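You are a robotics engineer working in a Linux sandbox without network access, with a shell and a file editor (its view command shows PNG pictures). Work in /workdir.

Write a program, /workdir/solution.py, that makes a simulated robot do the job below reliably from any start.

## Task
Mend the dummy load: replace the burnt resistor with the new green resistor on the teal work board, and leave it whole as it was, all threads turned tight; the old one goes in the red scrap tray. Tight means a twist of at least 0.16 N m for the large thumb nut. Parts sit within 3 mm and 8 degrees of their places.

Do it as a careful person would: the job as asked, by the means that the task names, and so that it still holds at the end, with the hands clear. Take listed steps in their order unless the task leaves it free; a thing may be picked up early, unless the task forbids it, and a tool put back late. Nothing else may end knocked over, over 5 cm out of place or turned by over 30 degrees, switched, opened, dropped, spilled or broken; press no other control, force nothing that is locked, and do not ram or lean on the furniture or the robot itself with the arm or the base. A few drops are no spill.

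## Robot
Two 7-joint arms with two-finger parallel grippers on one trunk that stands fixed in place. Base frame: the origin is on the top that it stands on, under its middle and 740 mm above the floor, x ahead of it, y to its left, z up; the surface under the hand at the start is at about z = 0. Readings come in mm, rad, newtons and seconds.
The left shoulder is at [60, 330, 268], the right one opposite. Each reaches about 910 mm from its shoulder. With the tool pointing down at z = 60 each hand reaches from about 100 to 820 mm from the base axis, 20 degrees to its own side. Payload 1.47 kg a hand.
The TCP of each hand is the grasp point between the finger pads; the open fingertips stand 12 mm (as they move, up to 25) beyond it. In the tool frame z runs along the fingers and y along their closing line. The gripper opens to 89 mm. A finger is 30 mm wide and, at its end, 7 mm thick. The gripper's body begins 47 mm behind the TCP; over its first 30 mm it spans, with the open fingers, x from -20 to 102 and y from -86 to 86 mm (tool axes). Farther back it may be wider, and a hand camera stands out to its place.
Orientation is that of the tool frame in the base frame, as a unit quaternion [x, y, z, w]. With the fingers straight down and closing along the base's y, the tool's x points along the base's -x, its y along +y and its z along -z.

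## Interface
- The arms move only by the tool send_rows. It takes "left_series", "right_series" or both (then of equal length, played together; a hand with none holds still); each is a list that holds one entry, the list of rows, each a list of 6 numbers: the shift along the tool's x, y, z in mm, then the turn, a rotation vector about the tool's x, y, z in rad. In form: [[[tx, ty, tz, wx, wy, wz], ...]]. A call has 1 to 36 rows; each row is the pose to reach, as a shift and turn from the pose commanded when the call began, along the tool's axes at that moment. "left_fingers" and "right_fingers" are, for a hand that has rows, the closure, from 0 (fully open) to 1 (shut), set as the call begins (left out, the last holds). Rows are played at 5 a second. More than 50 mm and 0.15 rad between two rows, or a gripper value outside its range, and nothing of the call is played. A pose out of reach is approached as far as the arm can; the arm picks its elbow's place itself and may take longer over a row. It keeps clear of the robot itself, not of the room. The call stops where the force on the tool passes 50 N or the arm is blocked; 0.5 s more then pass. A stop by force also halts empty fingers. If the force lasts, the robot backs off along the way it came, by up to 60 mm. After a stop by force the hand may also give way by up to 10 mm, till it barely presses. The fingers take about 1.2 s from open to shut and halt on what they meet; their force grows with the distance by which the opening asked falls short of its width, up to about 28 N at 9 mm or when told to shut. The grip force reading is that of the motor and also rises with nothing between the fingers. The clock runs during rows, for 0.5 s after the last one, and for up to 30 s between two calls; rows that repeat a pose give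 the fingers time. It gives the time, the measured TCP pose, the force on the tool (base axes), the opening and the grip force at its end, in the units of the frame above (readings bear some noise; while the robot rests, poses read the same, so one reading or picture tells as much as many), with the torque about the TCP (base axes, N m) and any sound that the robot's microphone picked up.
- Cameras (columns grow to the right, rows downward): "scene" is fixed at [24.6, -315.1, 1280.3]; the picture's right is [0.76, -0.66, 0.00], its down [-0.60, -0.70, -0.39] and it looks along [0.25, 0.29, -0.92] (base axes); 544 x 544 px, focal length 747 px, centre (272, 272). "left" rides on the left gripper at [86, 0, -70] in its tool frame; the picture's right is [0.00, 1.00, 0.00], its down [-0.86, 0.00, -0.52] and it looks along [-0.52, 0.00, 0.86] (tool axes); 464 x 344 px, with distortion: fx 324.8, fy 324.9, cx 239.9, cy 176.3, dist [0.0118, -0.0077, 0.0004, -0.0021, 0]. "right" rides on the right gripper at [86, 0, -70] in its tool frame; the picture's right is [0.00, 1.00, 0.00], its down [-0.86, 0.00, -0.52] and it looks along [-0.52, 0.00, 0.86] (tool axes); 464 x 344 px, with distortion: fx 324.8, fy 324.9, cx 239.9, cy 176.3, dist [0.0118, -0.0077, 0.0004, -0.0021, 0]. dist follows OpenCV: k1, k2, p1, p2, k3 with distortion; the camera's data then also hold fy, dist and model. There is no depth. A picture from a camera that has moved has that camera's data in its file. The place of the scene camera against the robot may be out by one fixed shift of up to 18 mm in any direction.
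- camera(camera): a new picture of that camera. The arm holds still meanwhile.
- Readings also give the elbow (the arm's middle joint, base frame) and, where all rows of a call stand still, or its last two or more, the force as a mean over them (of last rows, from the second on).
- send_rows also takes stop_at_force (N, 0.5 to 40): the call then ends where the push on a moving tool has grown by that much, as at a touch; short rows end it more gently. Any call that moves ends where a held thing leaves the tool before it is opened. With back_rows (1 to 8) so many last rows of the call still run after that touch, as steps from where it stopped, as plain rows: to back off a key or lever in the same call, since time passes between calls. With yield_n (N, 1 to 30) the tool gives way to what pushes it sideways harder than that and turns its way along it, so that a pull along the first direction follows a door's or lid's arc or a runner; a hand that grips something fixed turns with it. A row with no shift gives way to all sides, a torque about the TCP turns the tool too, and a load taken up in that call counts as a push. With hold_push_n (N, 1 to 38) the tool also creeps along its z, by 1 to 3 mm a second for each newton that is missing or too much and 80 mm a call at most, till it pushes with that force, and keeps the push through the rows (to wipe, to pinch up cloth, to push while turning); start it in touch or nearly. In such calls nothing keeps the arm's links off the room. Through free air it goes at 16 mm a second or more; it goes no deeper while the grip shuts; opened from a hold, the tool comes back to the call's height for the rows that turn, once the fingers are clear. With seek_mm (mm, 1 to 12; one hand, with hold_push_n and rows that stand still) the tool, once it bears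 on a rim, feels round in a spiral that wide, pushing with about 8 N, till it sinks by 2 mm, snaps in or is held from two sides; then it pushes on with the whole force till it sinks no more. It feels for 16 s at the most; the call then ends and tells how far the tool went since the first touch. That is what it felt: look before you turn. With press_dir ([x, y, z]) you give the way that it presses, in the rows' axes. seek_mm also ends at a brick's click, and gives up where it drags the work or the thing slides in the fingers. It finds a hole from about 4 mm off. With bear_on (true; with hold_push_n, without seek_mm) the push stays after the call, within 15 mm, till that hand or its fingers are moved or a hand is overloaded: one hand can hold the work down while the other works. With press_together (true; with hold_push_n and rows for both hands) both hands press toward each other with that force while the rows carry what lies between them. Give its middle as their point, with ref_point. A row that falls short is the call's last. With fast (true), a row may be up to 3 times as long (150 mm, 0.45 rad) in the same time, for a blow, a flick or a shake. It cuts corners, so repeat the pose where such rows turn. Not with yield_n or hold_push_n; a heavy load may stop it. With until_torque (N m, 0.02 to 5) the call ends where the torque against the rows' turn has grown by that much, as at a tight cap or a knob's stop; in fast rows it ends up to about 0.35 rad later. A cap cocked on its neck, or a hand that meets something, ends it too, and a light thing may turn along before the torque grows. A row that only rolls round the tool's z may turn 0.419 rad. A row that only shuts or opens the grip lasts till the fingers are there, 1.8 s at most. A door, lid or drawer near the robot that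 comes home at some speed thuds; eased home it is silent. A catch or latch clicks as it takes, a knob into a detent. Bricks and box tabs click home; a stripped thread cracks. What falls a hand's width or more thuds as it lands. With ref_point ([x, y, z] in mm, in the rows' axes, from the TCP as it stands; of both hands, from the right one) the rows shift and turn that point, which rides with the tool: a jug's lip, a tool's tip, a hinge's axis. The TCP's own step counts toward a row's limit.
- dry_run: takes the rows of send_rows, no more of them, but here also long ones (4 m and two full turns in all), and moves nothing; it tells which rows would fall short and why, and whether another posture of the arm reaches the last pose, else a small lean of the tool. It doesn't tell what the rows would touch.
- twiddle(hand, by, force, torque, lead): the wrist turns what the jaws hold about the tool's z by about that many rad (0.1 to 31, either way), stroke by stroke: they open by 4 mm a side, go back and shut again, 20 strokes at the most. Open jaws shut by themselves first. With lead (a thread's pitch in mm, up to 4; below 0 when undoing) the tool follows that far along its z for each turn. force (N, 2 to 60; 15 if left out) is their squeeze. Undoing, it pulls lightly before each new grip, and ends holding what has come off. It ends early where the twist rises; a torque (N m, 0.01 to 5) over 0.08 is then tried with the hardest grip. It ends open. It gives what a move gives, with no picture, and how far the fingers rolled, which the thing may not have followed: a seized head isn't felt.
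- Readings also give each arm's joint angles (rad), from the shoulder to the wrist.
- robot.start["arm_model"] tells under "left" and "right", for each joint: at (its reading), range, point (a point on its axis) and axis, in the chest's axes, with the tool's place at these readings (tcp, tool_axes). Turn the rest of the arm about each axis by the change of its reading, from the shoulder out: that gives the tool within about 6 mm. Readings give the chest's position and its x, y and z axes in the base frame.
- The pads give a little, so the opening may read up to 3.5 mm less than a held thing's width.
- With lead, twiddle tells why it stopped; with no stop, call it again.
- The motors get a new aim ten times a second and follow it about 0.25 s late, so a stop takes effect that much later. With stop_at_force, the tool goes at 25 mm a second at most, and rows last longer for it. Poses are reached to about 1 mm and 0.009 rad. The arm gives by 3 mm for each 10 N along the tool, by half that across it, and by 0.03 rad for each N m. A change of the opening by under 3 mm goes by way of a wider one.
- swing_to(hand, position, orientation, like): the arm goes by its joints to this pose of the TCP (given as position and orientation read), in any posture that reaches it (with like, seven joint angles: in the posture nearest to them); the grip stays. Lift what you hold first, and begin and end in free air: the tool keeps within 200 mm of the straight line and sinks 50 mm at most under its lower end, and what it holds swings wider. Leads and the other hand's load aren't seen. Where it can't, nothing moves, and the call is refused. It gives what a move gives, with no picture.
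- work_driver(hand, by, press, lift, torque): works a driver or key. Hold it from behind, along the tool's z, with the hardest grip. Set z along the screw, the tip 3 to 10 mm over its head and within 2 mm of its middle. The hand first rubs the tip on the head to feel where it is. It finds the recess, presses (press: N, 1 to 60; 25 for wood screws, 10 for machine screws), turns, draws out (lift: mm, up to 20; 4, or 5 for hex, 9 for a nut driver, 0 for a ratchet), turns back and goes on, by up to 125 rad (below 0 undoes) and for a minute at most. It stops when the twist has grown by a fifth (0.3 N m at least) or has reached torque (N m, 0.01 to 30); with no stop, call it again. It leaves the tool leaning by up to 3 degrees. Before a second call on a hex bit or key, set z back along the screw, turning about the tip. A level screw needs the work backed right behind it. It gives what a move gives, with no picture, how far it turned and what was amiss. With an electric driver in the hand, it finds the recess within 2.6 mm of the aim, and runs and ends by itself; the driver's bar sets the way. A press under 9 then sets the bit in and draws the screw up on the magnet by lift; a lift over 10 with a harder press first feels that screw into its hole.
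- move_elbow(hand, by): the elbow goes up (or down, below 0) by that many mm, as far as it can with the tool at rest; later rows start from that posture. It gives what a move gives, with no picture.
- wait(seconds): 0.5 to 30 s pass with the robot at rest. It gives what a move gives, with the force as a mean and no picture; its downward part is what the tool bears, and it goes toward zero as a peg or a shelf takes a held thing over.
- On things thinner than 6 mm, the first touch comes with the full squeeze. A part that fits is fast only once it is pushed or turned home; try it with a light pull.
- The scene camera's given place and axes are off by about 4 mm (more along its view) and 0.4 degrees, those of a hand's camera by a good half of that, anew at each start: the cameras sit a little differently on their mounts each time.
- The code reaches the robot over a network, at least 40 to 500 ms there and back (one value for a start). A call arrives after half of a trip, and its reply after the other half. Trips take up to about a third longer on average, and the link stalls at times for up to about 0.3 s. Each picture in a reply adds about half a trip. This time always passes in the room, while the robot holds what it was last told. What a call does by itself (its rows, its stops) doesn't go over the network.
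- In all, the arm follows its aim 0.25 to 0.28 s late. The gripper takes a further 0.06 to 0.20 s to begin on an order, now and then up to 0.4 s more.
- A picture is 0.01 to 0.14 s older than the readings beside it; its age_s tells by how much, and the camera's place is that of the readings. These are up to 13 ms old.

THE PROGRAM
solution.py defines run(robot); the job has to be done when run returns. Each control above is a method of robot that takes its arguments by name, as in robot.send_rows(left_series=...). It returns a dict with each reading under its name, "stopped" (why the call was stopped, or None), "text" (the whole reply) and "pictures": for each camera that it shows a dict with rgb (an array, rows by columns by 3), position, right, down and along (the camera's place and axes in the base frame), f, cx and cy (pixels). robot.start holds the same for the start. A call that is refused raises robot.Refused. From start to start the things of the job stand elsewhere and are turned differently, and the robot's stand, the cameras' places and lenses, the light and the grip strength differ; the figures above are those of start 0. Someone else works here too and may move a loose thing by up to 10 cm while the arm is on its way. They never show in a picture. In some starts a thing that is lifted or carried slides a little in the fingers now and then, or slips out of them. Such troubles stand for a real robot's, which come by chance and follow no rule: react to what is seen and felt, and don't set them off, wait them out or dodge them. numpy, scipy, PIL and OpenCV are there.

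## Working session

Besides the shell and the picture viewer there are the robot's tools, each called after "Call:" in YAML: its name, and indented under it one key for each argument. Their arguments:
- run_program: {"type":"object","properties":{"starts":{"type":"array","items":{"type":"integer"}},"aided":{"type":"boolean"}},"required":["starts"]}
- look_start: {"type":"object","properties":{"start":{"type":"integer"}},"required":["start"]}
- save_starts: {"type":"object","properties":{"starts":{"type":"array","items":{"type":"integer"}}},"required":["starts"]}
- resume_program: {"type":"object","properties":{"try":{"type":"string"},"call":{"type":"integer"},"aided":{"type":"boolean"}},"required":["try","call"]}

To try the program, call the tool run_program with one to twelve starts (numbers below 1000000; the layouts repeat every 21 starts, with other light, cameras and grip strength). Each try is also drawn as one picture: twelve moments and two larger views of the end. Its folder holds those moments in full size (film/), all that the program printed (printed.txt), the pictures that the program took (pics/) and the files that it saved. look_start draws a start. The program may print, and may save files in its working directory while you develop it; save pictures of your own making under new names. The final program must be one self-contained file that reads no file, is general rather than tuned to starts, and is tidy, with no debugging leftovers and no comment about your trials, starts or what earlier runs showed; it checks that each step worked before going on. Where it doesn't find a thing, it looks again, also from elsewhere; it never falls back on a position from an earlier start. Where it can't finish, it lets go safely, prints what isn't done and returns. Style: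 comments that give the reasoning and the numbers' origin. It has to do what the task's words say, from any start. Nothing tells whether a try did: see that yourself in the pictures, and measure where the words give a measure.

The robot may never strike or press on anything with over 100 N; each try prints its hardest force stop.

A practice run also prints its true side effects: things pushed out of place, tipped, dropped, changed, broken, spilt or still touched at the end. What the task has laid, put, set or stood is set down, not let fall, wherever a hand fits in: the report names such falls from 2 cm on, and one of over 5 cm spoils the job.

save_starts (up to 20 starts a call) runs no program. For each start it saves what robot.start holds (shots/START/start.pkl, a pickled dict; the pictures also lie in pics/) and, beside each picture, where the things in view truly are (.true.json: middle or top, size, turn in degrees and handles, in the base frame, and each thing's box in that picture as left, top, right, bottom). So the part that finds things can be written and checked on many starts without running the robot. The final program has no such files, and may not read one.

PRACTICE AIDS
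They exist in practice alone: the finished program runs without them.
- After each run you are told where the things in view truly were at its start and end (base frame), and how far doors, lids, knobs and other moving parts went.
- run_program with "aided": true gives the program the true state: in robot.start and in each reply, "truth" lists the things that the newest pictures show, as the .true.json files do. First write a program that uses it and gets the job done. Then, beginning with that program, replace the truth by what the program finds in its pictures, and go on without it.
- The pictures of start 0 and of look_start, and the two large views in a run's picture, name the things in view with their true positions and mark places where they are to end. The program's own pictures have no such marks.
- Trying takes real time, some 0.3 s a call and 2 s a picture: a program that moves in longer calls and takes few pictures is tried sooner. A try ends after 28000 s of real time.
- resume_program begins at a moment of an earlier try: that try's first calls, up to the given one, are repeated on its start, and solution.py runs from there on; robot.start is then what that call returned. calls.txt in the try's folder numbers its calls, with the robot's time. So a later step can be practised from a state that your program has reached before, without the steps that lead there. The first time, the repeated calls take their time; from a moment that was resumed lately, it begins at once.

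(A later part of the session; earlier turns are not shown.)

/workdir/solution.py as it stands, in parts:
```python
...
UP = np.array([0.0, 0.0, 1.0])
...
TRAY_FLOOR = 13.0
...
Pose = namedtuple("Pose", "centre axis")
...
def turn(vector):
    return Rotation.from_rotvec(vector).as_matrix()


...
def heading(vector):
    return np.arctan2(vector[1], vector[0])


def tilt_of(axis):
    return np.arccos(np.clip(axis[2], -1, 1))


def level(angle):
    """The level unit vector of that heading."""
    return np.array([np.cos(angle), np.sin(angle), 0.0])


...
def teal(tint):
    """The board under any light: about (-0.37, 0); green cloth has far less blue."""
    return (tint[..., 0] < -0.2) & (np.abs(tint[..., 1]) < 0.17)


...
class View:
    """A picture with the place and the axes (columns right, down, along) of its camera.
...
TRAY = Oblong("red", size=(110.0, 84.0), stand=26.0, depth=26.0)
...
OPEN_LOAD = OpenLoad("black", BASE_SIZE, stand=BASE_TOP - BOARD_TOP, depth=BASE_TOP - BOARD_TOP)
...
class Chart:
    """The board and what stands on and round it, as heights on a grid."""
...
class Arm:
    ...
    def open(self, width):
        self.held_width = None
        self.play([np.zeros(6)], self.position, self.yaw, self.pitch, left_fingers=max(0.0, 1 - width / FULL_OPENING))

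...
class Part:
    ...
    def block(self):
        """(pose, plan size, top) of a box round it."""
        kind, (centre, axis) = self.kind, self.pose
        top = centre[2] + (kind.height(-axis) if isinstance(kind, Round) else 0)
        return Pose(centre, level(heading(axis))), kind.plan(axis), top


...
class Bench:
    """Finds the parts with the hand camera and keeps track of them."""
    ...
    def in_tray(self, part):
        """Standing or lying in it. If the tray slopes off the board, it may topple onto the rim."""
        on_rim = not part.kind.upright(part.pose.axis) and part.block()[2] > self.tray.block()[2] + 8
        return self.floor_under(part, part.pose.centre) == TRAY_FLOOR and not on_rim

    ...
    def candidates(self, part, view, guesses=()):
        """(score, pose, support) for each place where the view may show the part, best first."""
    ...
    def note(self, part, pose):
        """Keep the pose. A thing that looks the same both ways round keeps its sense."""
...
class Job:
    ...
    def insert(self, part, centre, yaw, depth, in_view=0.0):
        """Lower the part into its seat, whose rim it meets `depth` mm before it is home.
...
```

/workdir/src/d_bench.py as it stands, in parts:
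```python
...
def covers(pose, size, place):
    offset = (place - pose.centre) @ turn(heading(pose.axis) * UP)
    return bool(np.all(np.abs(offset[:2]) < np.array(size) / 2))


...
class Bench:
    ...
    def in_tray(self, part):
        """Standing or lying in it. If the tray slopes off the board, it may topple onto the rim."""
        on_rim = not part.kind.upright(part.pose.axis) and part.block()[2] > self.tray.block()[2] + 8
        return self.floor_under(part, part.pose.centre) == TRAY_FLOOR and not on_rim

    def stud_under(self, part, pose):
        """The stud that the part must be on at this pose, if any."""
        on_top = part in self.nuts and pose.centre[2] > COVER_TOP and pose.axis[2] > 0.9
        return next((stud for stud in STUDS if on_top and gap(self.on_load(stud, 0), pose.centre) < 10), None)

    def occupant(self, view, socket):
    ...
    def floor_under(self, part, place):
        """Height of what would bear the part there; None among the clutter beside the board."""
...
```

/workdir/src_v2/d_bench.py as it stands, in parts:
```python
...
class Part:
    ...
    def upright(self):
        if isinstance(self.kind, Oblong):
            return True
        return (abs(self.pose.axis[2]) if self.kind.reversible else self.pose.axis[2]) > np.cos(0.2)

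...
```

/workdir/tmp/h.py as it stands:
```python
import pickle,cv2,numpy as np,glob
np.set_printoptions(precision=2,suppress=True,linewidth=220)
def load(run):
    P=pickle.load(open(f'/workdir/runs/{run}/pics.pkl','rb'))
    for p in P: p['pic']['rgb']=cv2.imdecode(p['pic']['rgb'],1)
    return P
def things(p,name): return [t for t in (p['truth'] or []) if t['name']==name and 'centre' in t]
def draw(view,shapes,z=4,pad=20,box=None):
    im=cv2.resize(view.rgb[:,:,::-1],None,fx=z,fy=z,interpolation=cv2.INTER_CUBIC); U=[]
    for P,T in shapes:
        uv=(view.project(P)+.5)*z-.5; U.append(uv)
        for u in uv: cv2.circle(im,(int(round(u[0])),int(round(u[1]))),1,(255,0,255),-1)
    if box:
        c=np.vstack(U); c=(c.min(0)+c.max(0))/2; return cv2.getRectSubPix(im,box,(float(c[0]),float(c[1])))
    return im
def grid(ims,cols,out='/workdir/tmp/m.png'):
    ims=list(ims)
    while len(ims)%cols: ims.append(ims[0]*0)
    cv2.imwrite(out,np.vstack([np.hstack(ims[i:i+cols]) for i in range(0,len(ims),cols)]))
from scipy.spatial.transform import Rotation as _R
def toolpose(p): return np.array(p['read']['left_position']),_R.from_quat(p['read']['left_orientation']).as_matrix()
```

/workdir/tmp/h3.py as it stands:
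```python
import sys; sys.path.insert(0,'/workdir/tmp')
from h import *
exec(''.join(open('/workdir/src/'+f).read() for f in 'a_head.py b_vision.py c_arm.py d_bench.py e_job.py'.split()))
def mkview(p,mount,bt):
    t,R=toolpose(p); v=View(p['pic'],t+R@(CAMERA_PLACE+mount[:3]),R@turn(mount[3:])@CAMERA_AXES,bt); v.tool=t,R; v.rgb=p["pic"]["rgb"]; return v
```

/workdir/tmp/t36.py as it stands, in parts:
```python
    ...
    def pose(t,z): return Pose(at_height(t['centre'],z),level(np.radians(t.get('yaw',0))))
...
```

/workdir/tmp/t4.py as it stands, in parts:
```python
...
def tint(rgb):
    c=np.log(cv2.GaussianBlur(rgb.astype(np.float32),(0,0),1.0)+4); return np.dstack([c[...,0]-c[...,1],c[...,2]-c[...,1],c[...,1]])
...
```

View /workdir/tmp/m163.png

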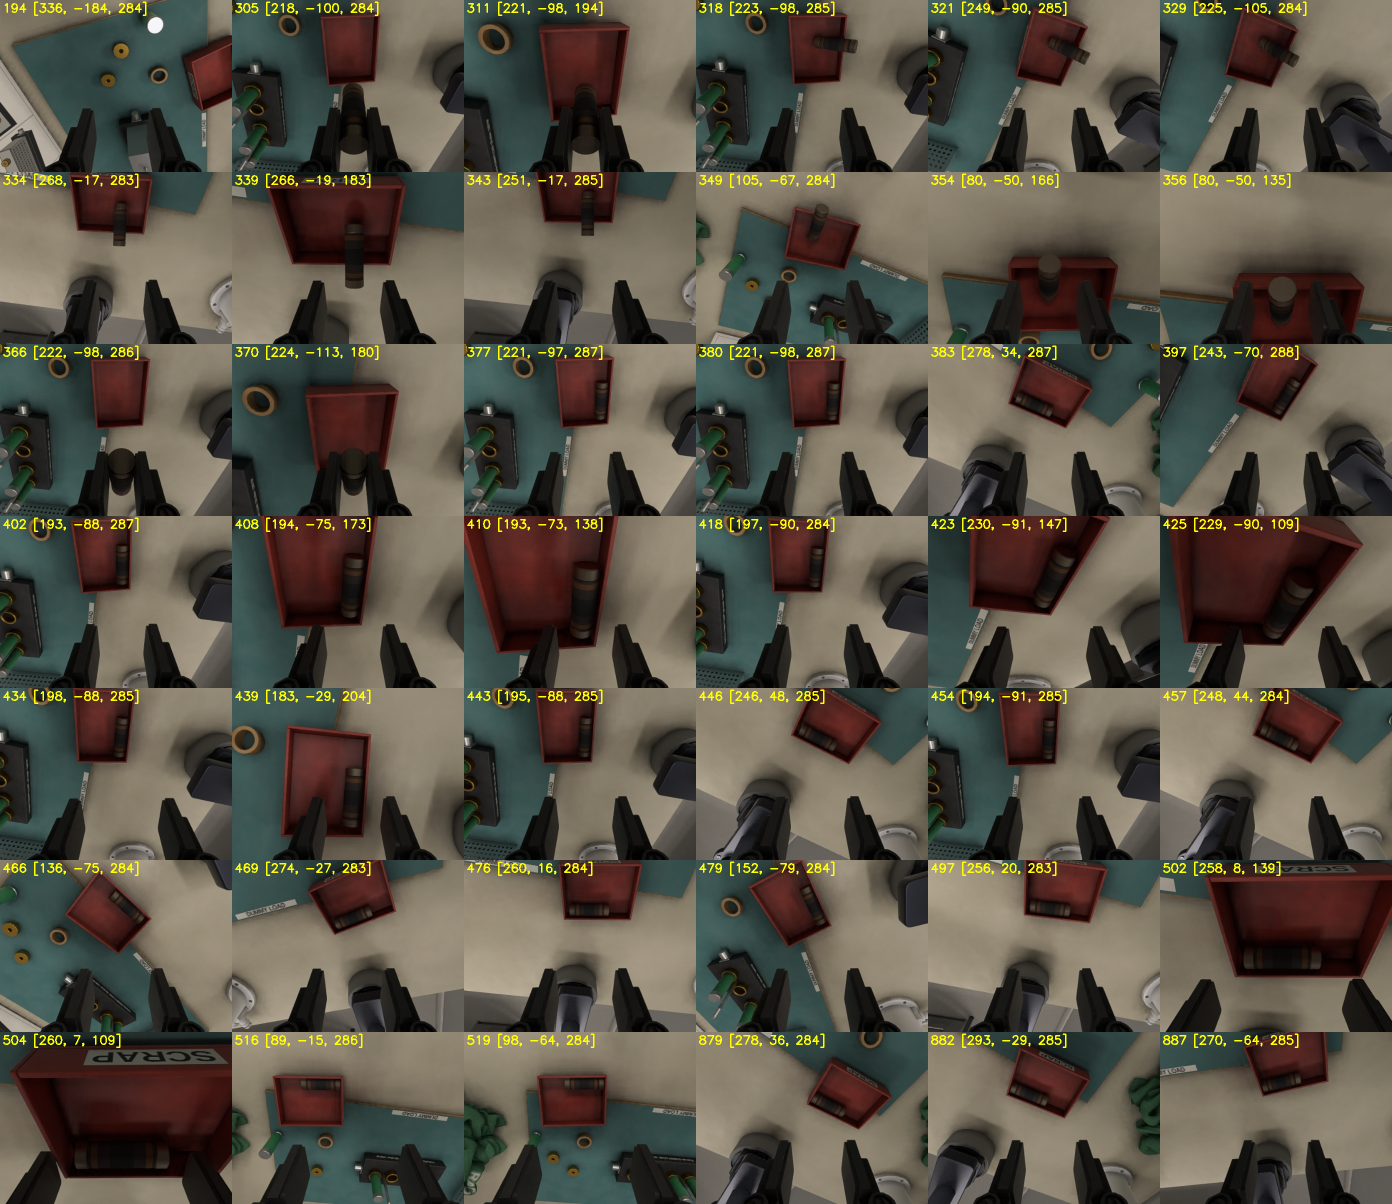

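View /workdir/tmp/m046.png

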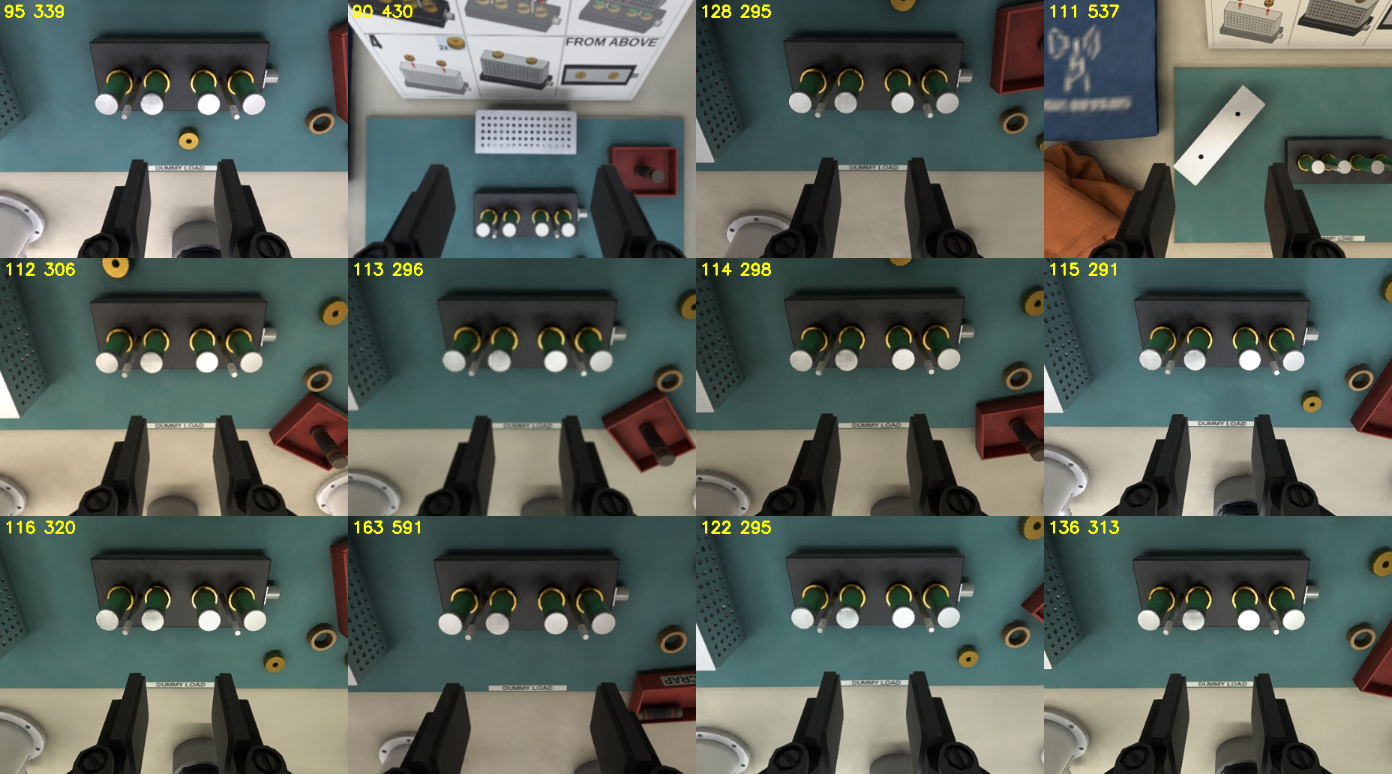

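```bash
cd /workdir/tmp; cat > t98.py <<'E'
from h3 import *
import json,glob
D='/workdir/runs/046_start163/pics/'
def V(n,bt=None):
    j=json.load(open(D+f'{n:03d}_left.json')); j['rgb']=cv2.imread(D+f'{n:03d}_left.png')[:,:,::-1]
    return View(j,np.array(j['position'],float),np.array([j['right'],j['down'],j['along']],float).T,bt)
ns=[int(f[-12:-9]) for f in sorted(glob.glob(D+'*_left.png'))][1:4]
vs=[V(n) for n in ns]; bt=np.median(np.vstack([v.tint[teal(v.tint)] for v in vs]),0)
for v in vs: v.board_tint=bt
b=Bench(None); b.chart=Chart(vs,np.array([374,136,9.]))
b.load.kind=OPEN_LOAD; b.load.pose=Pose(np.array([364,136,33.]),level(-np.pi/2)); b.cover.pose=Pose(np.array([360,340,79.]),level(0))
b.tray.pose=Pose(np.array([210,-13,35.]),level(np.radians(-81)))
print('tray',TRAY.size,TRAY.stand)
for n in (318,321,329,334,377,380,383,397,402,418,434,443,446,454,457,466,469,476,479,497,516,519,879,882,887):
    v=V(n,bt)
    if n in (318,377,516,879):
        if n==516: b.tray.pose=Pose(np.array([215,-68,35.]),level(np.radians(-84)))
        c=b.candidates(b.tray,v,[b.tray.pose]); b.note(b.tray,c[0][1]); print('TRAY',b.tray.pose,c[0][2])
    out=[]
    for sc,p,su in b.candidates(b.burnt,v,[b.burnt.pose] if b.burnt.pose else [])[:3][::-1]:
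        b.burnt.pose=p; off=(p.centre-b.tray.pose.centre)@turn(heading(b.tray.pose.axis)*UP)
        out.insert(0,'%.2f/%.2f z%.0f tilt%.0f off%s top%.0f %s'%(sc,su,p.centre[2],np.degrees(tilt_of(p.axis)),off[:2].round().tolist(),b.burnt.block()[2],b.in_tray(b.burnt)))
    print(n,out)
E
python3 t98.py; cd ..; ls runs/046_start111/pics/*_left.png | tail -12; python3 - <<'E'
import glob,cv2,numpy as np
F=sorted(glob.glob('/workdir/runs/046_start111/pics/*_left.png'))[-9:]
ims=[cv2.resize(cv2.imread(f),None,fx=.7,fy=.7) for f in F]
G=sorted(glob.glob('/workdir/runs/046_start111/pics/*_left.png'))
def score(f):
    w=cv2.imread(f).astype(float)+3; return ((w[...,1]>1.6*w[...,2])&(w[...,1]>1.45*w[...,0])).mean()
H=sorted([f for f in G if 400<int(f[-12:-9])<540],key=score)[-3:]
print(H); ims+=[cv2.resize(cv2.imread(f),None,fx=.7,fy=.7) for f in H]
cv2.imwrite('/workdir/tmp/m111.png',np.vstack([np.hstack(ims[i:i+4]) for i in (0,4,8)]))
E
sed -n '/    def candidates/,/    def note/p' solution.py | tail -16
```

```text
tray (110.0, 84.0) 26.0
TRAY Pose(centre=array([206.92, -14.3 ,  35.  ]), axis=array([ 0.15, -0.99,  0.  ])) 0.8026315789473685
318 ['0.48/0.66 z37 tilt60 off[15.0, -28.0] top61 False', '0.42/0.46 z22 tilt90 off[9.0, -36.0] top32 True', '0.42/0.46 z22 tilt90 off[9.0, -36.0] top32 True']
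321 ['0.51/0.64 z37 tilt60 off[15.0, -27.0] top61 False', '0.51/0.64 z37 tilt60 off[15.0, -27.0] top61 False', '0.37/0.39 z22 tilt90 off[10.0, -35.0] top32 True']
329 ['0.51/0.69 z37 tilt60 off[15.0, -27.0] top61 False', '0.45/0.51 z22 tilt90 off[9.0, -35.0] top32 True', '0.45/0.51 z22 tilt90 off[9.0, -35.0] top32 True']
334 ['0.70/0.82 z37 tilt60 off[15.0, -26.0] top61 False', '0.69/0.81 z37 tilt60 off[15.0, -26.0] top61 False', '0.53/0.64 z45 tilt30 off[15.0, -22.0] top78 False']
TRAY Pose(centre=array([206.48, -14.31,  35.  ]), axis=array([ 0.16, -0.99,  0.  ])) 0.8289473684210527
377 ['0.40/0.61 z37 tilt60 off[-13.0, -27.0] top61 False', '0.38/0.57 z37 tilt60 off[-13.0, -27.0] top61 False', '0.36/0.49 z22 tilt90 off[-13.0, -32.0] top32 True']
380 ['0.43/0.68 z37 tilt60 off[-14.0, -28.0] top61 False', '0.35/0.49 z22 tilt90 off[-13.0, -32.0] top32 True', '0.35/0.49 z22 tilt90 off[-13.0, -32.0] top32 True']
383 []
397 ['0.24/0.42 z37 tilt60 off[-13.0, -26.0] top61 False', '0.24/0.42 z37 tilt60 off[-13.0, -26.0] top61 False', '0.22/0.39 z37 tilt60 off[-12.0, -27.0] top61 False']
402 ['0.42/0.69 z37 tilt60 off[-13.0, -28.0] top61 False', '0.38/0.53 z45 tilt30 off[-3.0, -27.0] top78 False', '0.38/0.53 z45 tilt30 off[-3.0, -27.0] top78 False']
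418 ['0.36/0.51 z45 tilt30 off[-2.0, -27.0] top78 False', '0.36/0.51 z45 tilt30 off[-2.0, -27.0] top78 False', '0.35/0.47 z22 tilt90 off[-13.0, -31.0] top32 True']
434 ['0.40/0.54 z22 tilt90 off[-12.0, -31.0] top32 True', '0.40/0.54 z22 tilt90 off[-12.0, -31.0] top32 True', '0.40/0.54 z22 tilt90 off[-12.0, -31.0] top32 True']
443 ['0.36/0.64 z9 tilt79 off[-18.0, -32.0] top24 True', '0.34/0.45 z22 tilt90 off[-13.0, -31.0] top32 True', '0.33/0.45 z22 tilt90 off[-13.0, -31.0] top32 True']
446 ['0.29/0.41 z37 tilt60 off[-14.0, -23.0] top61 False', '0.29/0.41 z37 tilt60 off[-14.0, -23.0] top61 False', '0.20/0.34 z37 tilt60 off[-18.0, -22.0] top61 False']
454 ['0.39/0.69 z43 tilt63 off[-12.0, -28.0] top66 False', '0.36/0.51 z45 tilt30 off[-2.0, -28.0] top78 False', '0.36/0.51 z45 tilt30 off[-2.0, -28.0] top78 False']
457 ['0.14/0.16 z9 tilt90 off[-65.0, 12.0] top19 False', '0.14/0.16 z9 tilt90 off[-65.0, 12.0] top19 False', '0.14/0.21 z32 tilt30 off[-64.0, 14.0] top65 False']
466 ['0.49/0.58 z22 tilt90 off[-13.0, -30.0] top32 True', '0.49/0.58 z22 tilt90 off[-13.0, -30.0] top32 True', '0.49/0.58 z22 tilt90 off[-13.0, -30.0] top32 True']
469 ['0.37/0.51 z37 tilt60 off[-13.0, -23.0] top61 False', '0.33/0.46 z37 tilt60 off[-13.0, -23.0] top61 False']
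476 ['0.39/0.53 z22 tilt90 off[-13.0, -31.0] top32 True', '0.39/0.53 z22 tilt90 off[-13.0, -31.0] top32 True', '0.39/0.53 z22 tilt90 off[-13.0, -31.0] top32 True']
479 ['0.41/0.50 z22 tilt90 off[-13.0, -30.0] top32 True']
497 ['0.46/0.59 z22 tilt90 off[-14.0, -31.0] top32 True', '0.44/0.57 z22 tilt90 off[-13.0, -31.0] top32 True', '0.44/0.57 z22 tilt90 off[-13.0, -31.0] top32 True']
TRAY Pose(centre=array([220.04, -70.32,  35.  ]), axis=array([ 0.14, -0.99, -0.  ])) 0.6842105263157895
516 ['0.82/0.96 z22 tilt90 off[-23.0, -33.0] top32 True', '0.82/0.96 z22 tilt90 off[-23.0, -33.0] top32 True', '0.82/0.96 z22 tilt90 off[-23.0, -33.0] top32 True']
519 ['0.50/0.55 z22 tilt90 off[-23.0, -33.0] top32 True', '0.48/0.54 z22 tilt90 off[-23.0, -33.0] top32 True', '0.48/0.54 z22 tilt90 off[-23.0, -33.0] top32 True']
TRAY Pose(centre=array([218.58, -71.84,  35.  ]), axis=array([ 0.08, -1.  , -0.  ])) 0.6710526315789473
879 ['0.24/0.42 z45 tilt30 off[-30.0, -21.0] top78 False', '0.24/0.42 z45 tilt30 off[-30.0, -21.0] top78 False', '0.23/0.34 z37 tilt60 off[-22.0, -26.0] top61 False']
882 ['0.18/0.30 z49 tilt37 off[-30.0, -22.0] top80 False', '0.18/0.30 z45 tilt30 off[-20.0, -24.0] top78 False', '0.17/0.30 z45 tilt30 off[-28.0, -21.0] top78 False']
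887 ['0.22/0.32 z37 tilt60 off[-22.0, -29.0] top61 False', '0.22/0.32 z37 tilt60 off[-22.0, -29.0] top61 False', '0.18/0.28 z49 tilt37 off[-29.0, -25.0] top80 False']
runs/046_start111/pics/696_left.png
runs/046_start111/pics/703_left.png
runs/046_start111/pics/705_left.png
runs/046_start111/pics/765_left.png
runs/046_start111/pics/767_left.png
runs/046_start111/pics/770_left.png
runs/046_start111/pics/773_left.png
runs/046_start111/pics/775_left.png
runs/046_start111/pics/779_left.png
runs/046_start111/pics/781_left.png
runs/046_start111/pics/784_left.png
runs/046_start111/pics/789_left.png
['/workdir/runs/046_start111/pics/425_left.png', '/workdir/runs/046_start111/pics/486_left.png', '/workdir/runs/046_start111/pics/504_left.png']
                     for guess in guesses[:4]]
        found = []
        for pose, support in fits:
            match = view.match(kind, pose)
            in_view = view.shows(view.project(pose.centre), margin=15)
            if in_view and match > max(0.45, part.sure) and not is_twin(pose.centre):
                # Of poses that fit alike, the likelier is upright and rests on what is under it.
                upright = abs(pose.axis[2]) > 0.999
                borne = (round(pose.centre[2] - kind.height(pose.axis)) == self.floor_under(part, pose.centre)
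                         and pose.axis @ kind.settled(pose.axis) > 0.999)
                # A nut on its head fits both ways up about as well; an upright one half as well inverted.
                inverted = not kind.reversible and pose.axis[2] < -0.999
                found.append((match * support * (1 + 0.15 * upright + 0.3 * borne + 0.6 * inverted), pose, support))
        return sorted(found, key=lambda entry: -entry[0])

    def note(self, part, pose):
```

View /workdir/tmp/m111.png

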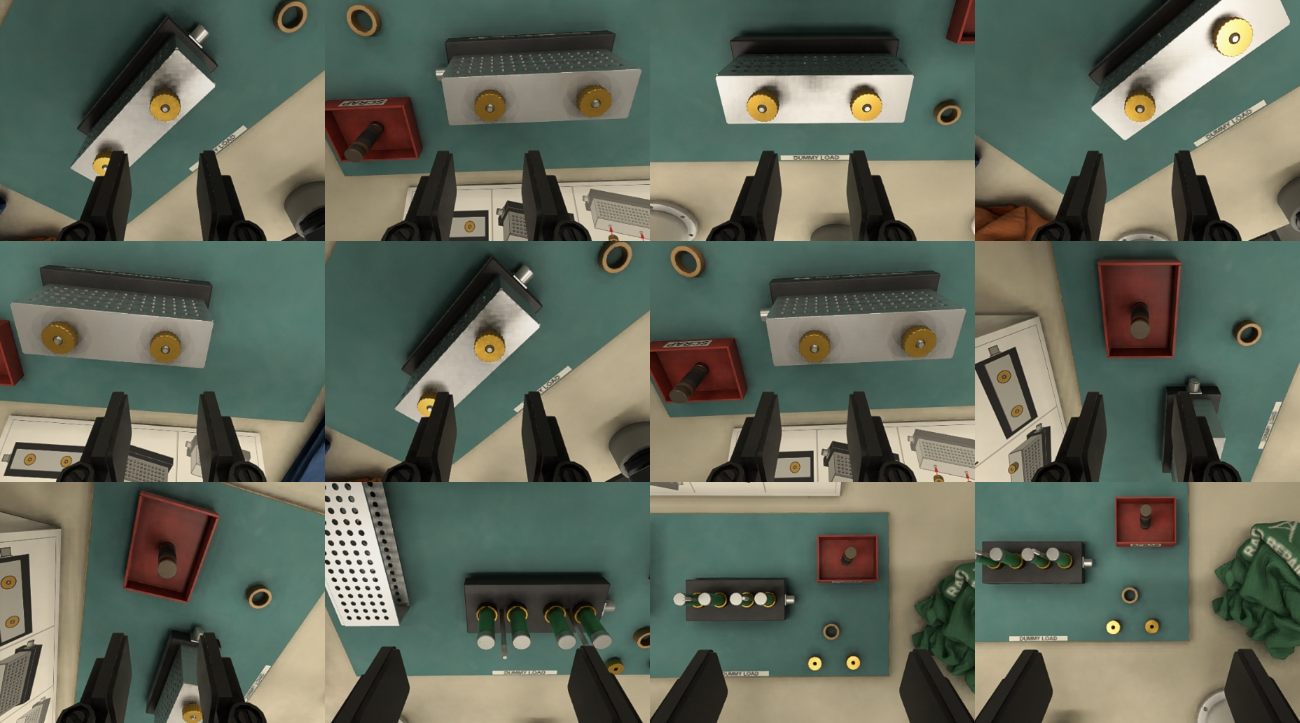

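```bash
cd /workdir; python3 - <<'E'
p='src/d_bench.py'; s=open(p).read()
a='''        """Standing or lying in it. If the tray slopes off the board, it may topple onto the rim."""
        on_rim = not part.kind.upright(part.pose.axis) and part.block()[2] > self.tray.block()[2] + 8
        return self.floor_under(part, part.pose.centre) == TRAY_FLOOR and not on_rim
'''
b='''        """Standing or lying in it. If the tray slopes off the board, it may topple onto the rim.

        One view tells its tilt poorly, so it only counts as on the rim if an end sticks out too.
        """
        centre, axis = part.pose
        raised = not part.kind.upright(axis) and part.block()[2] > self.tray.block()[2] + 8
        within = all(covers(self.tray.pose, TRAY.size, centre + end * part.kind.length * axis) for end in (0.5, -0.5))
        return self.floor_under(part, centre) == TRAY_FLOOR and (within or not raised)
'''
assert s.count(a)==1; open(p,'w').write(s.replace(a,b))
E
./build.sh; awk 'length>120{print FILENAME": "FNR": "length}' solution.py; diff tmp/solution_v9.py solution.py; cp solution.py tmp/solution_v10.py; md5sum solution.py; cd tmp; python3 t98.py | cut -c1-62
```

```text
1878 ../solution.py
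968,970c968,975
<         """Standing or lying in it. If the tray slopes off the board, it may topple onto the rim."""
<         on_rim = not part.kind.upright(part.pose.axis) and part.block()[2] > self.tray.block()[2] + 8
<         return self.floor_under(part, part.pose.centre) == TRAY_FLOOR and not on_rim
---
>         """Standing or lying in it. If the tray slopes off the board, it may topple onto the rim.
> 
>         One view tells its tilt poorly, so it only counts as on the rim if an end sticks out too.
>         """
>         centre, axis = part.pose
>         raised = not part.kind.upright(axis) and part.block()[2] > self.tray.block()[2] + 8
>         within = all(covers(self.tray.pose, TRAY.size, centre + end * part.kind.length * axis) for end in (0.5, -0.5))
>         return self.floor_under(part, centre) == TRAY_FLOOR and (within or not raised)
b7c545f364cccbbd7e79e972d79ac384  solution.py
tray (110.0, 84.0) 26.0
TRAY Pose(centre=array([206.92, -14.3 ,  35.  ]), axis=array([
318 ['0.48/0.66 z37 tilt60 off[15.0, -28.0] top61 False', '0.4
321 ['0.51/0.64 z37 tilt60 off[15.0, -27.0] top61 False', '0.5
329 ['0.51/0.69 z37 tilt60 off[15.0, -27.0] top61 False', '0.4
334 ['0.70/0.82 z37 tilt60 off[15.0, -26.0] top61 False', '0.6
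TRAY Pose(centre=array([206.48, -14.31,  35.  ]), axis=array([
377 ['0.40/0.61 z37 tilt60 off[-13.0, -27.0] top61 True', '0.3
380 ['0.43/0.68 z37 tilt60 off[-14.0, -28.0] top61 True', '0.3
383 []
397 ['0.24/0.42 z37 tilt60 off[-13.0, -26.0] top61 True', '0.2
402 ['0.42/0.69 z37 tilt60 off[-13.0, -28.0] top61 True', '0.3
418 ['0.36/0.51 z45 tilt30 off[-2.0, -27.0] top78 True', '0.36
434 ['0.40/0.54 z22 tilt90 off[-12.0, -31.0] top32 True', '0.4
443 ['0.36/0.64 z9 tilt79 off[-18.0, -32.0] top24 True', '0.34
446 ['0.29/0.41 z37 tilt60 off[-14.0, -23.0] top61 True', '0.2
454 ['0.39/0.69 z43 tilt63 off[-12.0, -28.0] top66 True', '0.3
457 ['0.14/0.16 z9 tilt90 off[-65.0, 12.0] top19 False', '0.14
466 ['0.49/0.58 z22 tilt90 off[-13.0, -30.0] top32 True', '0.4
469 ['0.37/0.51 z37 tilt60 off[-13.0, -23.0] top61 True', '0.3
476 ['0.39/0.53 z22 tilt90 off[-13.0, -31.0] top32 True', '0.3
479 ['0.41/0.50 z22 tilt90 off[-13.0, -30.0] top32 True']
497 ['0.46/0.59 z22 tilt90 off[-14.0, -31.0] top32 True', '0.4
TRAY Pose(centre=array([220.04, -70.32,  35.  ]), axis=array([
516 ['0.82/0.96 z22 tilt90 off[-23.0, -33.0] top32 True', '0.8
519 ['0.50/0.55 z22 tilt90 off[-23.0, -33.0] top32 True', '0.4
TRAY Pose(centre=array([218.58, -71.84,  35.  ]), axis=array([
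879 ['0.24/0.42 z45 tilt30 off[-30.0, -21.0] top78 True', '0.2
882 ['0.18/0.30 z49 tilt37 off[-30.0, -22.0] top80 True', '0.1
887 ['0.22/0.32 z37 tilt60 off[-22.0, -29.0] top61 True', '0.2
```

Call:
run_program:
  starts: [184,205,117,119,123,126]

```text
start 184: the program ran to its end; ended at 1246 s after 563 calls; force stops 0; side effects: none; picture: runs/047_start184/film.png
truly, at the start (base frame, mm): green resistor middle [305.0, -136.0, 41.0], turned -114.0 degrees; vented cover middle [364.0, 136.0, 68.0], turned -90.0 degrees; large thumb nut middle [364.0, 179.0, 110.0], turned -90.0 degrees; large thumb nut middle [364.0, 93.0, 110.0], turned -90.0 degrees; red scrap tray top [210.0, -13.0, 12.0], turned -81.0 degrees; dummy load base middle [364.0, 128.0, 64.0], turned -90.0 degrees; teal work board middle [374.0, 136.0, 12.0], turned -90.0 degrees; red scrap tray middle [209.0, -13.0, 21.0], turned 99.0 degrees; green t-shirt middle [328.0, -318.0, 42.0], its own corners (two of the hem, then the upper outer ends) [[292.0, -197.0, 2.0], [195.0, -351.0, 11.0], [265.0, -376.0, 11.0], [342.0, -265.0, 1.0]], the middle of its top edge [277.0, -423.0, 8.0], 12% lying open; dummy load leaflet middle [667.0, 54.0, 133.0], turned -91.0 degrees; orange t-shirt middle [278.0, 598.0, 51.0], its own corners (two of the hem, then the upper outer ends) [[279.0, 684.0, 1.0], [250.0, 646.0, 2.0], [187.0, 520.0, 1.0], [208.0, 664.0, 1.0]], the middle of its top edge [241.0, 544.0, 77.0], 11% lying open
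truly, at the end (base frame, mm): vented cover middle [364.0, 136.0, 68.0], turned -90.0 degrees; large thumb nut middle [364.0, 179.0, 110.0], turned -7.0 degrees; large thumb nut middle [364.0, 93.0, 110.0], turned 129.0 degrees; burnt resistor middle [203.0, -24.0, 21.0], turned 5.0 degrees; red scrap tray top [208.0, -13.0, 12.0], turned -82.0 degrees; dummy load base middle [364.0, 128.0, 64.0], turned -90.0 degrees; teal work board middle [374.0, 136.0, 12.0], turned -90.0 degrees
The burnt resistor: it is not in the tray. Trying again.
The burnt resistor: the fingers could not get round it. Trying again.
The dummy load is mended, and the burnt resistor is in the scrap tray.

start 205: the program ran to its end; ended at 1217 s after 649 calls; force stops 0; side effects: none; picture: runs/047_start205/film.png
truly, at the start (base frame, mm): green resistor middle [305.0, -136.0, 41.0], turned -114.0 degrees; vented cover middle [364.0, 136.0, 68.0], turned -90.0 degrees; large thumb nut middle [364.0, 179.0, 110.0], turned -90.0 degrees; large thumb nut middle [364.0, 93.0, 110.0], turned -90.0 degrees; red scrap tray top [210.0, -13.0, 12.0], turned -81.0 degrees; dummy load base middle [364.0, 128.0, 64.0], turned -90.0 degrees; teal work board middle [374.0, 136.0, 12.0], turned -90.0 degrees; red scrap tray middle [209.0, -13.0, 21.0], turned 99.0 degrees; green t-shirt middle [328.0, -318.0, 42.0], its own corners (two of the hem, then the upper outer ends) [[292.0, -197.0, 2.0], [195.0, -351.0, 11.0], [265.0, -376.0, 11.0], [342.0, -265.0, 1.0]], the middle of its top edge [277.0, -423.0, 8.0], 12% lying open; dummy load leaflet middle [667.0, 54.0, 133.0], turned -91.0 degrees
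truly, at the end (base frame, mm): vented cover middle [364.0, 137.0, 68.0], turned -90.0 degrees; large thumb nut middle [364.0, 179.0, 110.0], turned -5.0 degrees; large thumb nut middle [364.0, 93.0, 110.0], turned 83.0 degrees; burnt resistor middle [181.0, -32.0, 18.0], turned -162.0 degrees; red scrap tray top [207.0, -13.0, 12.0], turned -82.0 degrees; dummy load base middle [364.0, 128.0, 64.0], turned -90.0 degrees; teal work board middle [374.0, 136.0, 12.0], turned -90.0 degrees
The burnt resistor: it slipped out of the fingers. Trying again.
The burnt resistor: the fingers did not shut on it. Trying again.
The burnt resistor: the fingers did not shut on it. Trying again.
The dummy load is mended, and the burnt resistor is in the scrap tray.

start 117: the program ran to its end; ended at 897 s after 487 calls; force stops 0; side effects: none; picture: runs/047_start117/film.png
truly, at the start (base frame, mm): green resistor middle [445.0, 147.0, 41.0], turned 68.0 degrees; vented cover middle [364.0, 136.0, 68.0], turned -90.0 degrees; large thumb nut middle [364.0, 179.0, 110.0], turned -90.0 degrees; large thumb nut middle [364.0, 93.0, 110.0], turned -90.0 degrees; red scrap tray top [439.0, -69.0, 13.0], turned 90.0 degrees; red scrap tray middle [439.0, -69.0, 22.0], turned -90.0 degrees; dummy load base middle [364.0, 128.0, 64.0], turned -90.0 degrees; teal work board middle [374.0, 136.0, 12.0], turned -90.0 degrees; dummy load leaflet middle [650.0, 158.0, 133.0], turned -89.0 degrees; green t-shirt middle [329.0, -318.0, 42.0], its own corners (two of the hem, then the upper outer ends) [[293.0, -197.0, 2.0], [195.0, -351.0, 11.0], [265.0, -376.0, 11.0], [343.0, -264.0, 1.0]], the middle of its top edge [277.0, -423.0, 8.0], 12% lying open
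truly, at the end (base frame, mm): vented cover middle [365.0, 136.0, 68.0], turned -90.0 degrees; large thumb nut middle [364.0, 179.0, 110.0], turned 83.0 degrees; large thumb nut middle [364.0, 93.0, 110.0], turned 48.0 degrees; burnt resistor middle [438.0, -69.0, 45.0], turned -90.0 degrees; red scrap tray top [439.0, -69.0, 13.0], turned 90.0 degrees; dummy load base middle [364.0, 128.0, 64.0], turned -90.0 degrees; folded blue t-shirt middle [582.0, 587.0, 29.0], turned -89.0 degrees; teal work board middle [374.0, 136.0, 12.0], turned -90.0 degrees
The dummy load is mended, and the burnt resistor is in the scrap tray.

start 119: the program ran to its end; ended at 825 s after 489 calls; force stops 0; side effects: none; picture: runs/047_start119/film.png
truly, at the start (base frame, mm): green resistor middle [226.0, 44.0, 41.0], turned 103.0 degrees; vented cover middle [364.0, 136.0, 68.0], turned -90.0 degrees; large thumb nut middle [364.0, 179.0, 110.0], turned -90.0 degrees; large thumb nut middle [364.0, 93.0, 110.0], turned -90.0 degrees; red scrap tray top [354.0, -120.0, 13.0], turned -54.0 degrees; red scrap tray middle [354.0, -120.0, 22.0], turned 126.0 degrees; dummy load base middle [364.0, 128.0, 64.0], turned -90.0 degrees; teal work board middle [374.0, 136.0, 12.0], turned -90.0 degrees; orange t-shirt middle [278.0, 598.0, 51.0], its own corners (two of the hem, then the upper outer ends) [[279.0, 684.0, 1.0], [250.0, 646.0, 2.0], [187.0, 520.0, 1.0], [207.0, 664.0, 1.0]], the middle of its top edge [241.0, 544.0, 77.0], 11% lying open; green t-shirt middle [329.0, -318.0, 42.0], its own corners (two of the hem, then the upper outer ends) [[293.0, -197.0, 2.0], [195.0, -351.0, 11.0], [265.0, -376.0, 11.0], [343.0, -264.0, 1.0]], the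 middle of its top edge [277.0, -423.0, 8.0], 12% lying open; folded blue t-shirt middle [582.0, 587.0, 29.0], turned -89.0 degrees; dummy load leaflet middle [658.0, 106.0, 133.0], turned -89.0 degrees; folded blue t-shirt middle [588.0, 594.0, 10.0], turned -91.0 degrees
truly, at the end (base frame, mm): vented cover middle [365.0, 136.0, 68.0], turned -90.0 degrees; large thumb nut middle [364.0, 179.0, 110.0], turned 40.0 degrees; large thumb nut middle [364.0, 93.0, 110.0], turned -3.0 degrees; burnt resistor middle [355.0, -119.0, 45.0], turned -54.0 degrees; red scrap tray top [354.0, -120.0, 13.0], turned -54.0 degrees; orange t-shirt middle [278.0, 598.0, 51.0], its own corners (two of the hem, then the upper outer ends) [[279.0, 684.0, 1.0], [250.0, 646.0, 2.0], [187.0, 520.0, 1.0], [207.0, 664.0, 1.0]], the middle of its top edge [241.0, 544.0, 77.0], 11% lying open; dummy load base middle [364.0, 128.0, 64.0], turned -90.0 degrees; folded blue t-shirt middle [582.0, 587.0, 29.0], turned -89.0 degrees; teal work board middle [374.0, 136.0, 12.0], turned -90.0 degrees
The dummy load is mended, and the burnt resistor is in the scrap tray.

start 123: the program ran to its end; ended at 883 s after 487 calls; force stops 0; side effects: none; picture: runs/047_start123/film.png
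truly, at the start (base frame, mm): green resistor middle [361.0, -45.0, 41.0], turned 41.0 degrees; vented cover middle [364.0, 136.0, 68.0], turned -90.0 degrees; large thumb nut middle [364.0, 179.0, 110.0], turned -90.0 degrees; large thumb nut middle [364.0, 93.0, 110.0], turned -90.0 degrees; red scrap tray top [439.0, -69.0, 13.0], turned 90.0 degrees; dummy load base middle [364.0, 128.0, 64.0], turned -90.0 degrees; teal work board middle [374.0, 136.0, 12.0], turned -90.0 degrees; red scrap tray middle [439.0, -69.0, 22.0], turned -90.0 degrees; dummy load leaflet middle [665.0, 128.0, 133.0], turned -89.0 degrees
truly, at the end (base frame, mm): vented cover middle [364.0, 137.0, 68.0], turned -90.0 degrees; large thumb nut middle [364.0, 180.0, 110.0], turned 84.0 degrees; large thumb nut middle [364.0, 94.0, 110.0], turned -5.0 degrees; burnt resistor middle [439.0, -69.0, 45.0], turned -90.0 degrees; red scrap tray top [439.0, -69.0, 13.0], turned 90.0 degrees; orange t-shirt middle [278.0, 598.0, 51.0], its own corners (two of the hem, then the upper outer ends) [[279.0, 684.0, 1.0], [250.0, 646.0, 2.0], [187.0, 520.0, 1.0], [207.0, 664.0, 1.0]], the middle of its top edge [241.0, 544.0, 77.0], 11% lying open; dummy load base middle [364.0, 129.0, 64.0], turned -90.0 degrees; folded blue t-shirt middle [582.0, 587.0, 29.0], turned -89.0 degrees; teal work board middle [374.0, 136.0, 12.0], turned -90.0 degrees
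The dummy load is mended, and the burnt resistor is in the scrap tray.

start 126: the program ran to its end; ended at 915 s after 494 calls; force stops 0; side effects: none; picture: runs/047_start126/film.png
truly, at the start (base frame, mm): green resistor middle [233.0, -31.0, 41.0], turned -142.0 degrees; vented cover middle [364.0, 86.0, 68.0], turned -90.0 degrees; large thumb nut middle [364.0, 129.0, 110.0], turned -90.0 degrees; large thumb nut middle [364.0, 43.0, 110.0], turned -90.0 degrees; red scrap tray top [439.0, -119.0, 13.0], turned 90.0 degrees; red scrap tray middle [439.0, -119.0, 22.0], turned -90.0 degrees; dummy load leaflet middle [661.0, 75.0, 133.0], turned -87.0 degrees; dummy load base middle [364.0, 78.0, 64.0], turned -90.0 degrees; teal work board middle [374.0, 86.0, 12.0], turned -90.0 degrees; green t-shirt middle [329.0, -368.0, 42.0], its own corners (two of the hem, then the upper outer ends) [[293.0, -247.0, 2.0], [195.0, -401.0, 11.0], [265.0, -426.0, 11.0], [343.0, -314.0, 1.0]], the middle of its top edge [277.0, -473.0, 8.0], 12% lying open
truly, at the end (base frame, mm): vented cover middle [365.0, 85.0, 68.0], turned -90.0 degrees; large thumb nut middle [364.0, 129.0, 110.0], turned 37.0 degrees; large thumb nut middle [364.0, 43.0, 110.0], turned 102.0 degrees; burnt resistor middle [439.0, -119.0, 45.0], turned -90.0 degrees; red scrap tray top [439.0, -119.0, 13.0], turned 90.0 degrees; orange t-shirt middle [278.0, 548.0, 51.0], its own corners (two of the hem, then the upper outer ends) [[279.0, 634.0, 1.0], [250.0, 596.0, 2.0], [187.0, 470.0, 1.0], [207.0, 614.0, 1.0]], the middle of its top edge [241.0, 494.0, 77.0], 11% lying open; folded blue t-shirt middle [582.0, 537.0, 29.0], turned -89.0 degrees; folded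 blue t-shirt middle [588.0, 544.0, 10.0], turned -91.0 degrees
The cover: it slipped out of the fingers. Trying again.
The dummy load is mended, and the burnt resistor is in the scrap tray.
```

```bash
cd /workdir; md5sum solution.py runs/047_start184/solution.py; python3 - <<'E'
import glob,json,cv2,numpy as np
loads={184:(364,136),205:(364,136),117:(364,136),119:(364,136),123:(364,136),126:(364,86)}
rows=[]
for s,(x,y) in loads.items():
    best=None; F=sorted(glob.glob(f'runs/047_start{s}/pics/*_left.png'))
    for f in F:
        j=json.load(open(f[:-4]+'.json')); im=cv2.imread(f)
        if 'position' not in j: continue
        p=np.array(j['position']); A=np.array([j['right'],j['down'],j['along']])
        ok=0
        for o in (-62,-24,24,62):
            q=A@(np.array([x,y+o,75])-p); 
            if q[2]<=0: continue
            u,v=(q[:2]/q[2]*j['f']+[j['cx'],j['cy']]).astype(int)
            if 15<u<449 and 15<v<329:
                w=im[v-14:v+15,u-14:u+15].astype(float)+3
                ok+=((w[...,1]>1.5*w[...,2])&(w[...,1]>1.3*w[...,0])).mean()>0.08
        if ok>=3: best=f
    a=cv2.imread(best); cv2.putText(a,f'{s}',(5,22),0,0.7,(0,255,255),2)
    e=cv2.resize(cv2.imread(sorted(glob.glob(f'runs/047_start{s}/film/*.png'))[-1]),(344,344))
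    rows.append(cv2.resize(np.hstack([a,cv2.imread(F[-1]),e]),None,fx=.6,fy=.6))
cv2.imwrite('tmp/m047.png',np.vstack([np.hstack(rows[i:i+2]) for i in (0,2,4)]))
ims=[]
for s in (184,205):
    L=[]
    for f in sorted(glob.glob(f'runs/047_start{s}/pics/*_left.png')):
        im=cv2.imread(f); w=im.astype(float)+3
        if ((w[...,2]>2.0*w[...,1])&(w[...,2]>2.0*w[...,0])&(w[...,1]<1.25*w[...,0])).mean()>0.045:
            cv2.putText(im,f'{s} {f[-12:-9]}',(5,24),0,0.8,(0,255,255),2); L.append(cv2.resize(im,None,fx=.5,fy=.5))
    ims+=[L[i] for i in np.linspace(0,len(L)-1,12).round().astype(int)]
cv2.imwrite('tmp/m047b.png',np.vstack([np.hstack(ims[i:i+6]) for i in range(0,24,6)]))
E
```

```text
b7c545f364cccbbd7e79e972d79ac384  solution.py
b7c545f364cccbbd7e79e972d79ac384  runs/047_start184/solution.py
```

View /workdir/tmp/m047.png

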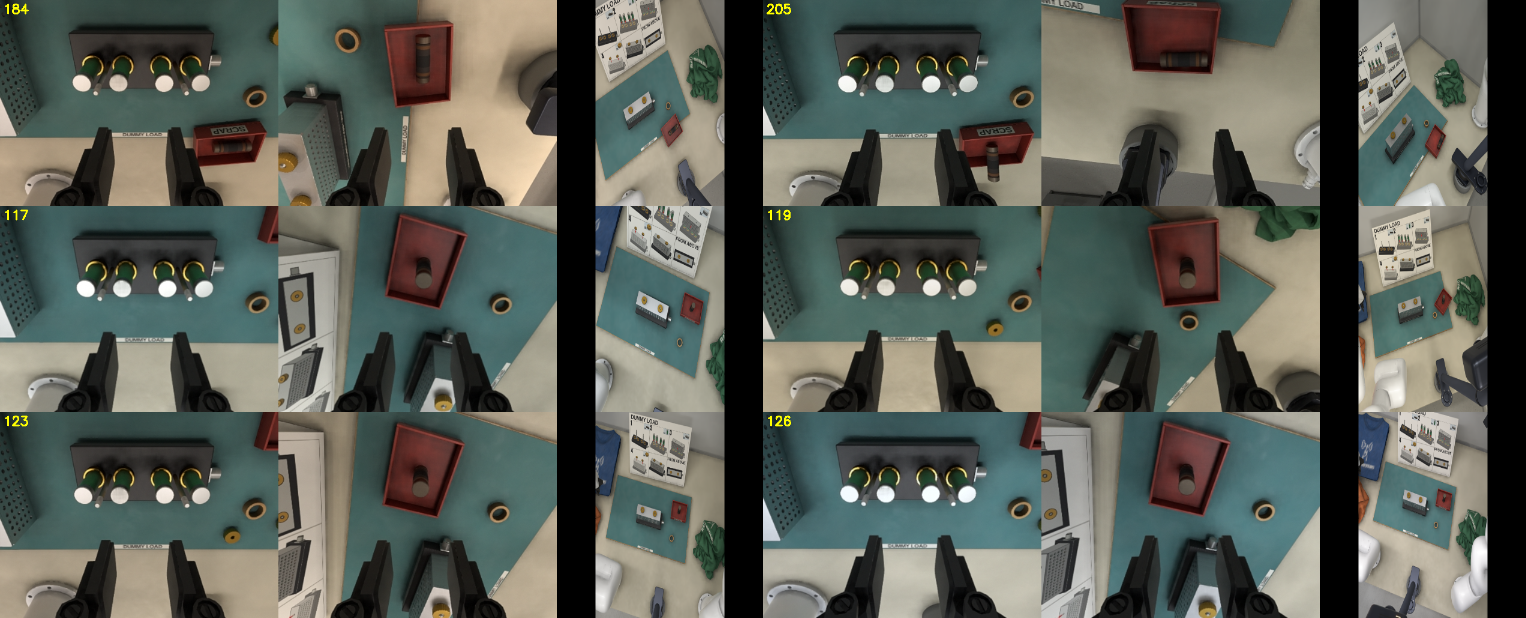

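View /workdir/tmp/m047b.png

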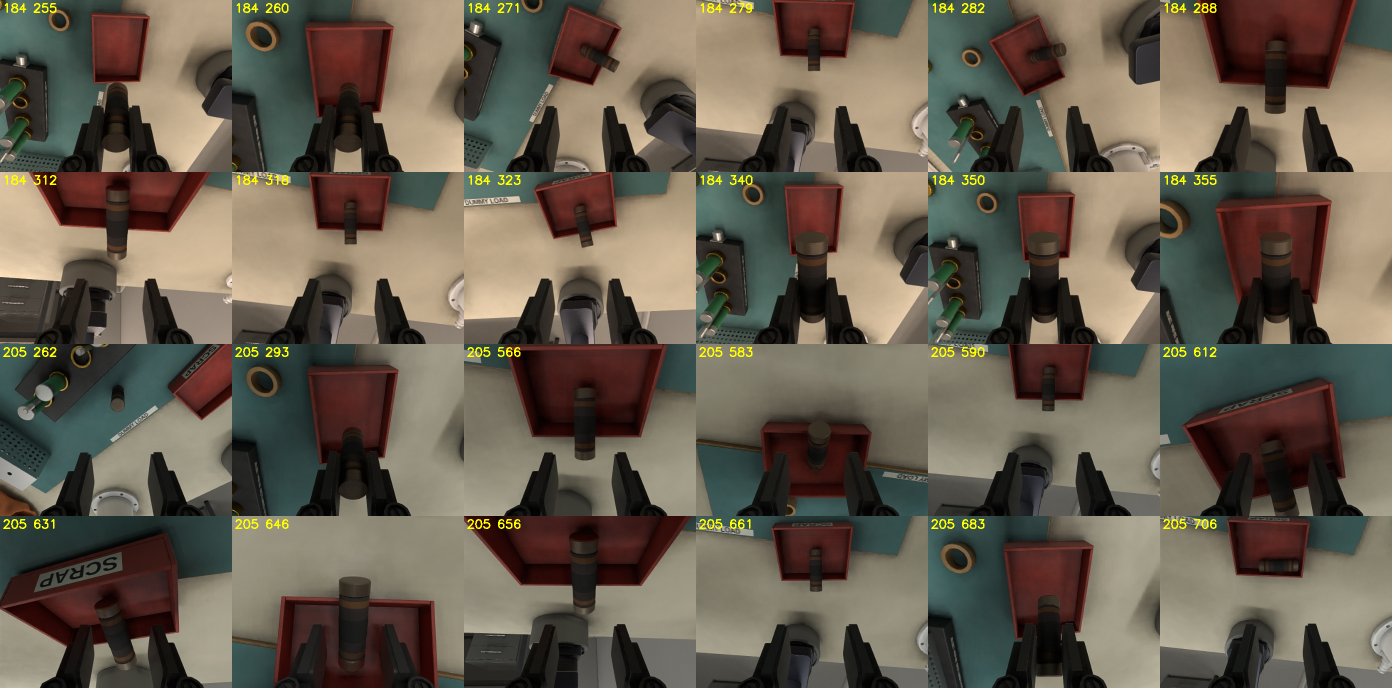

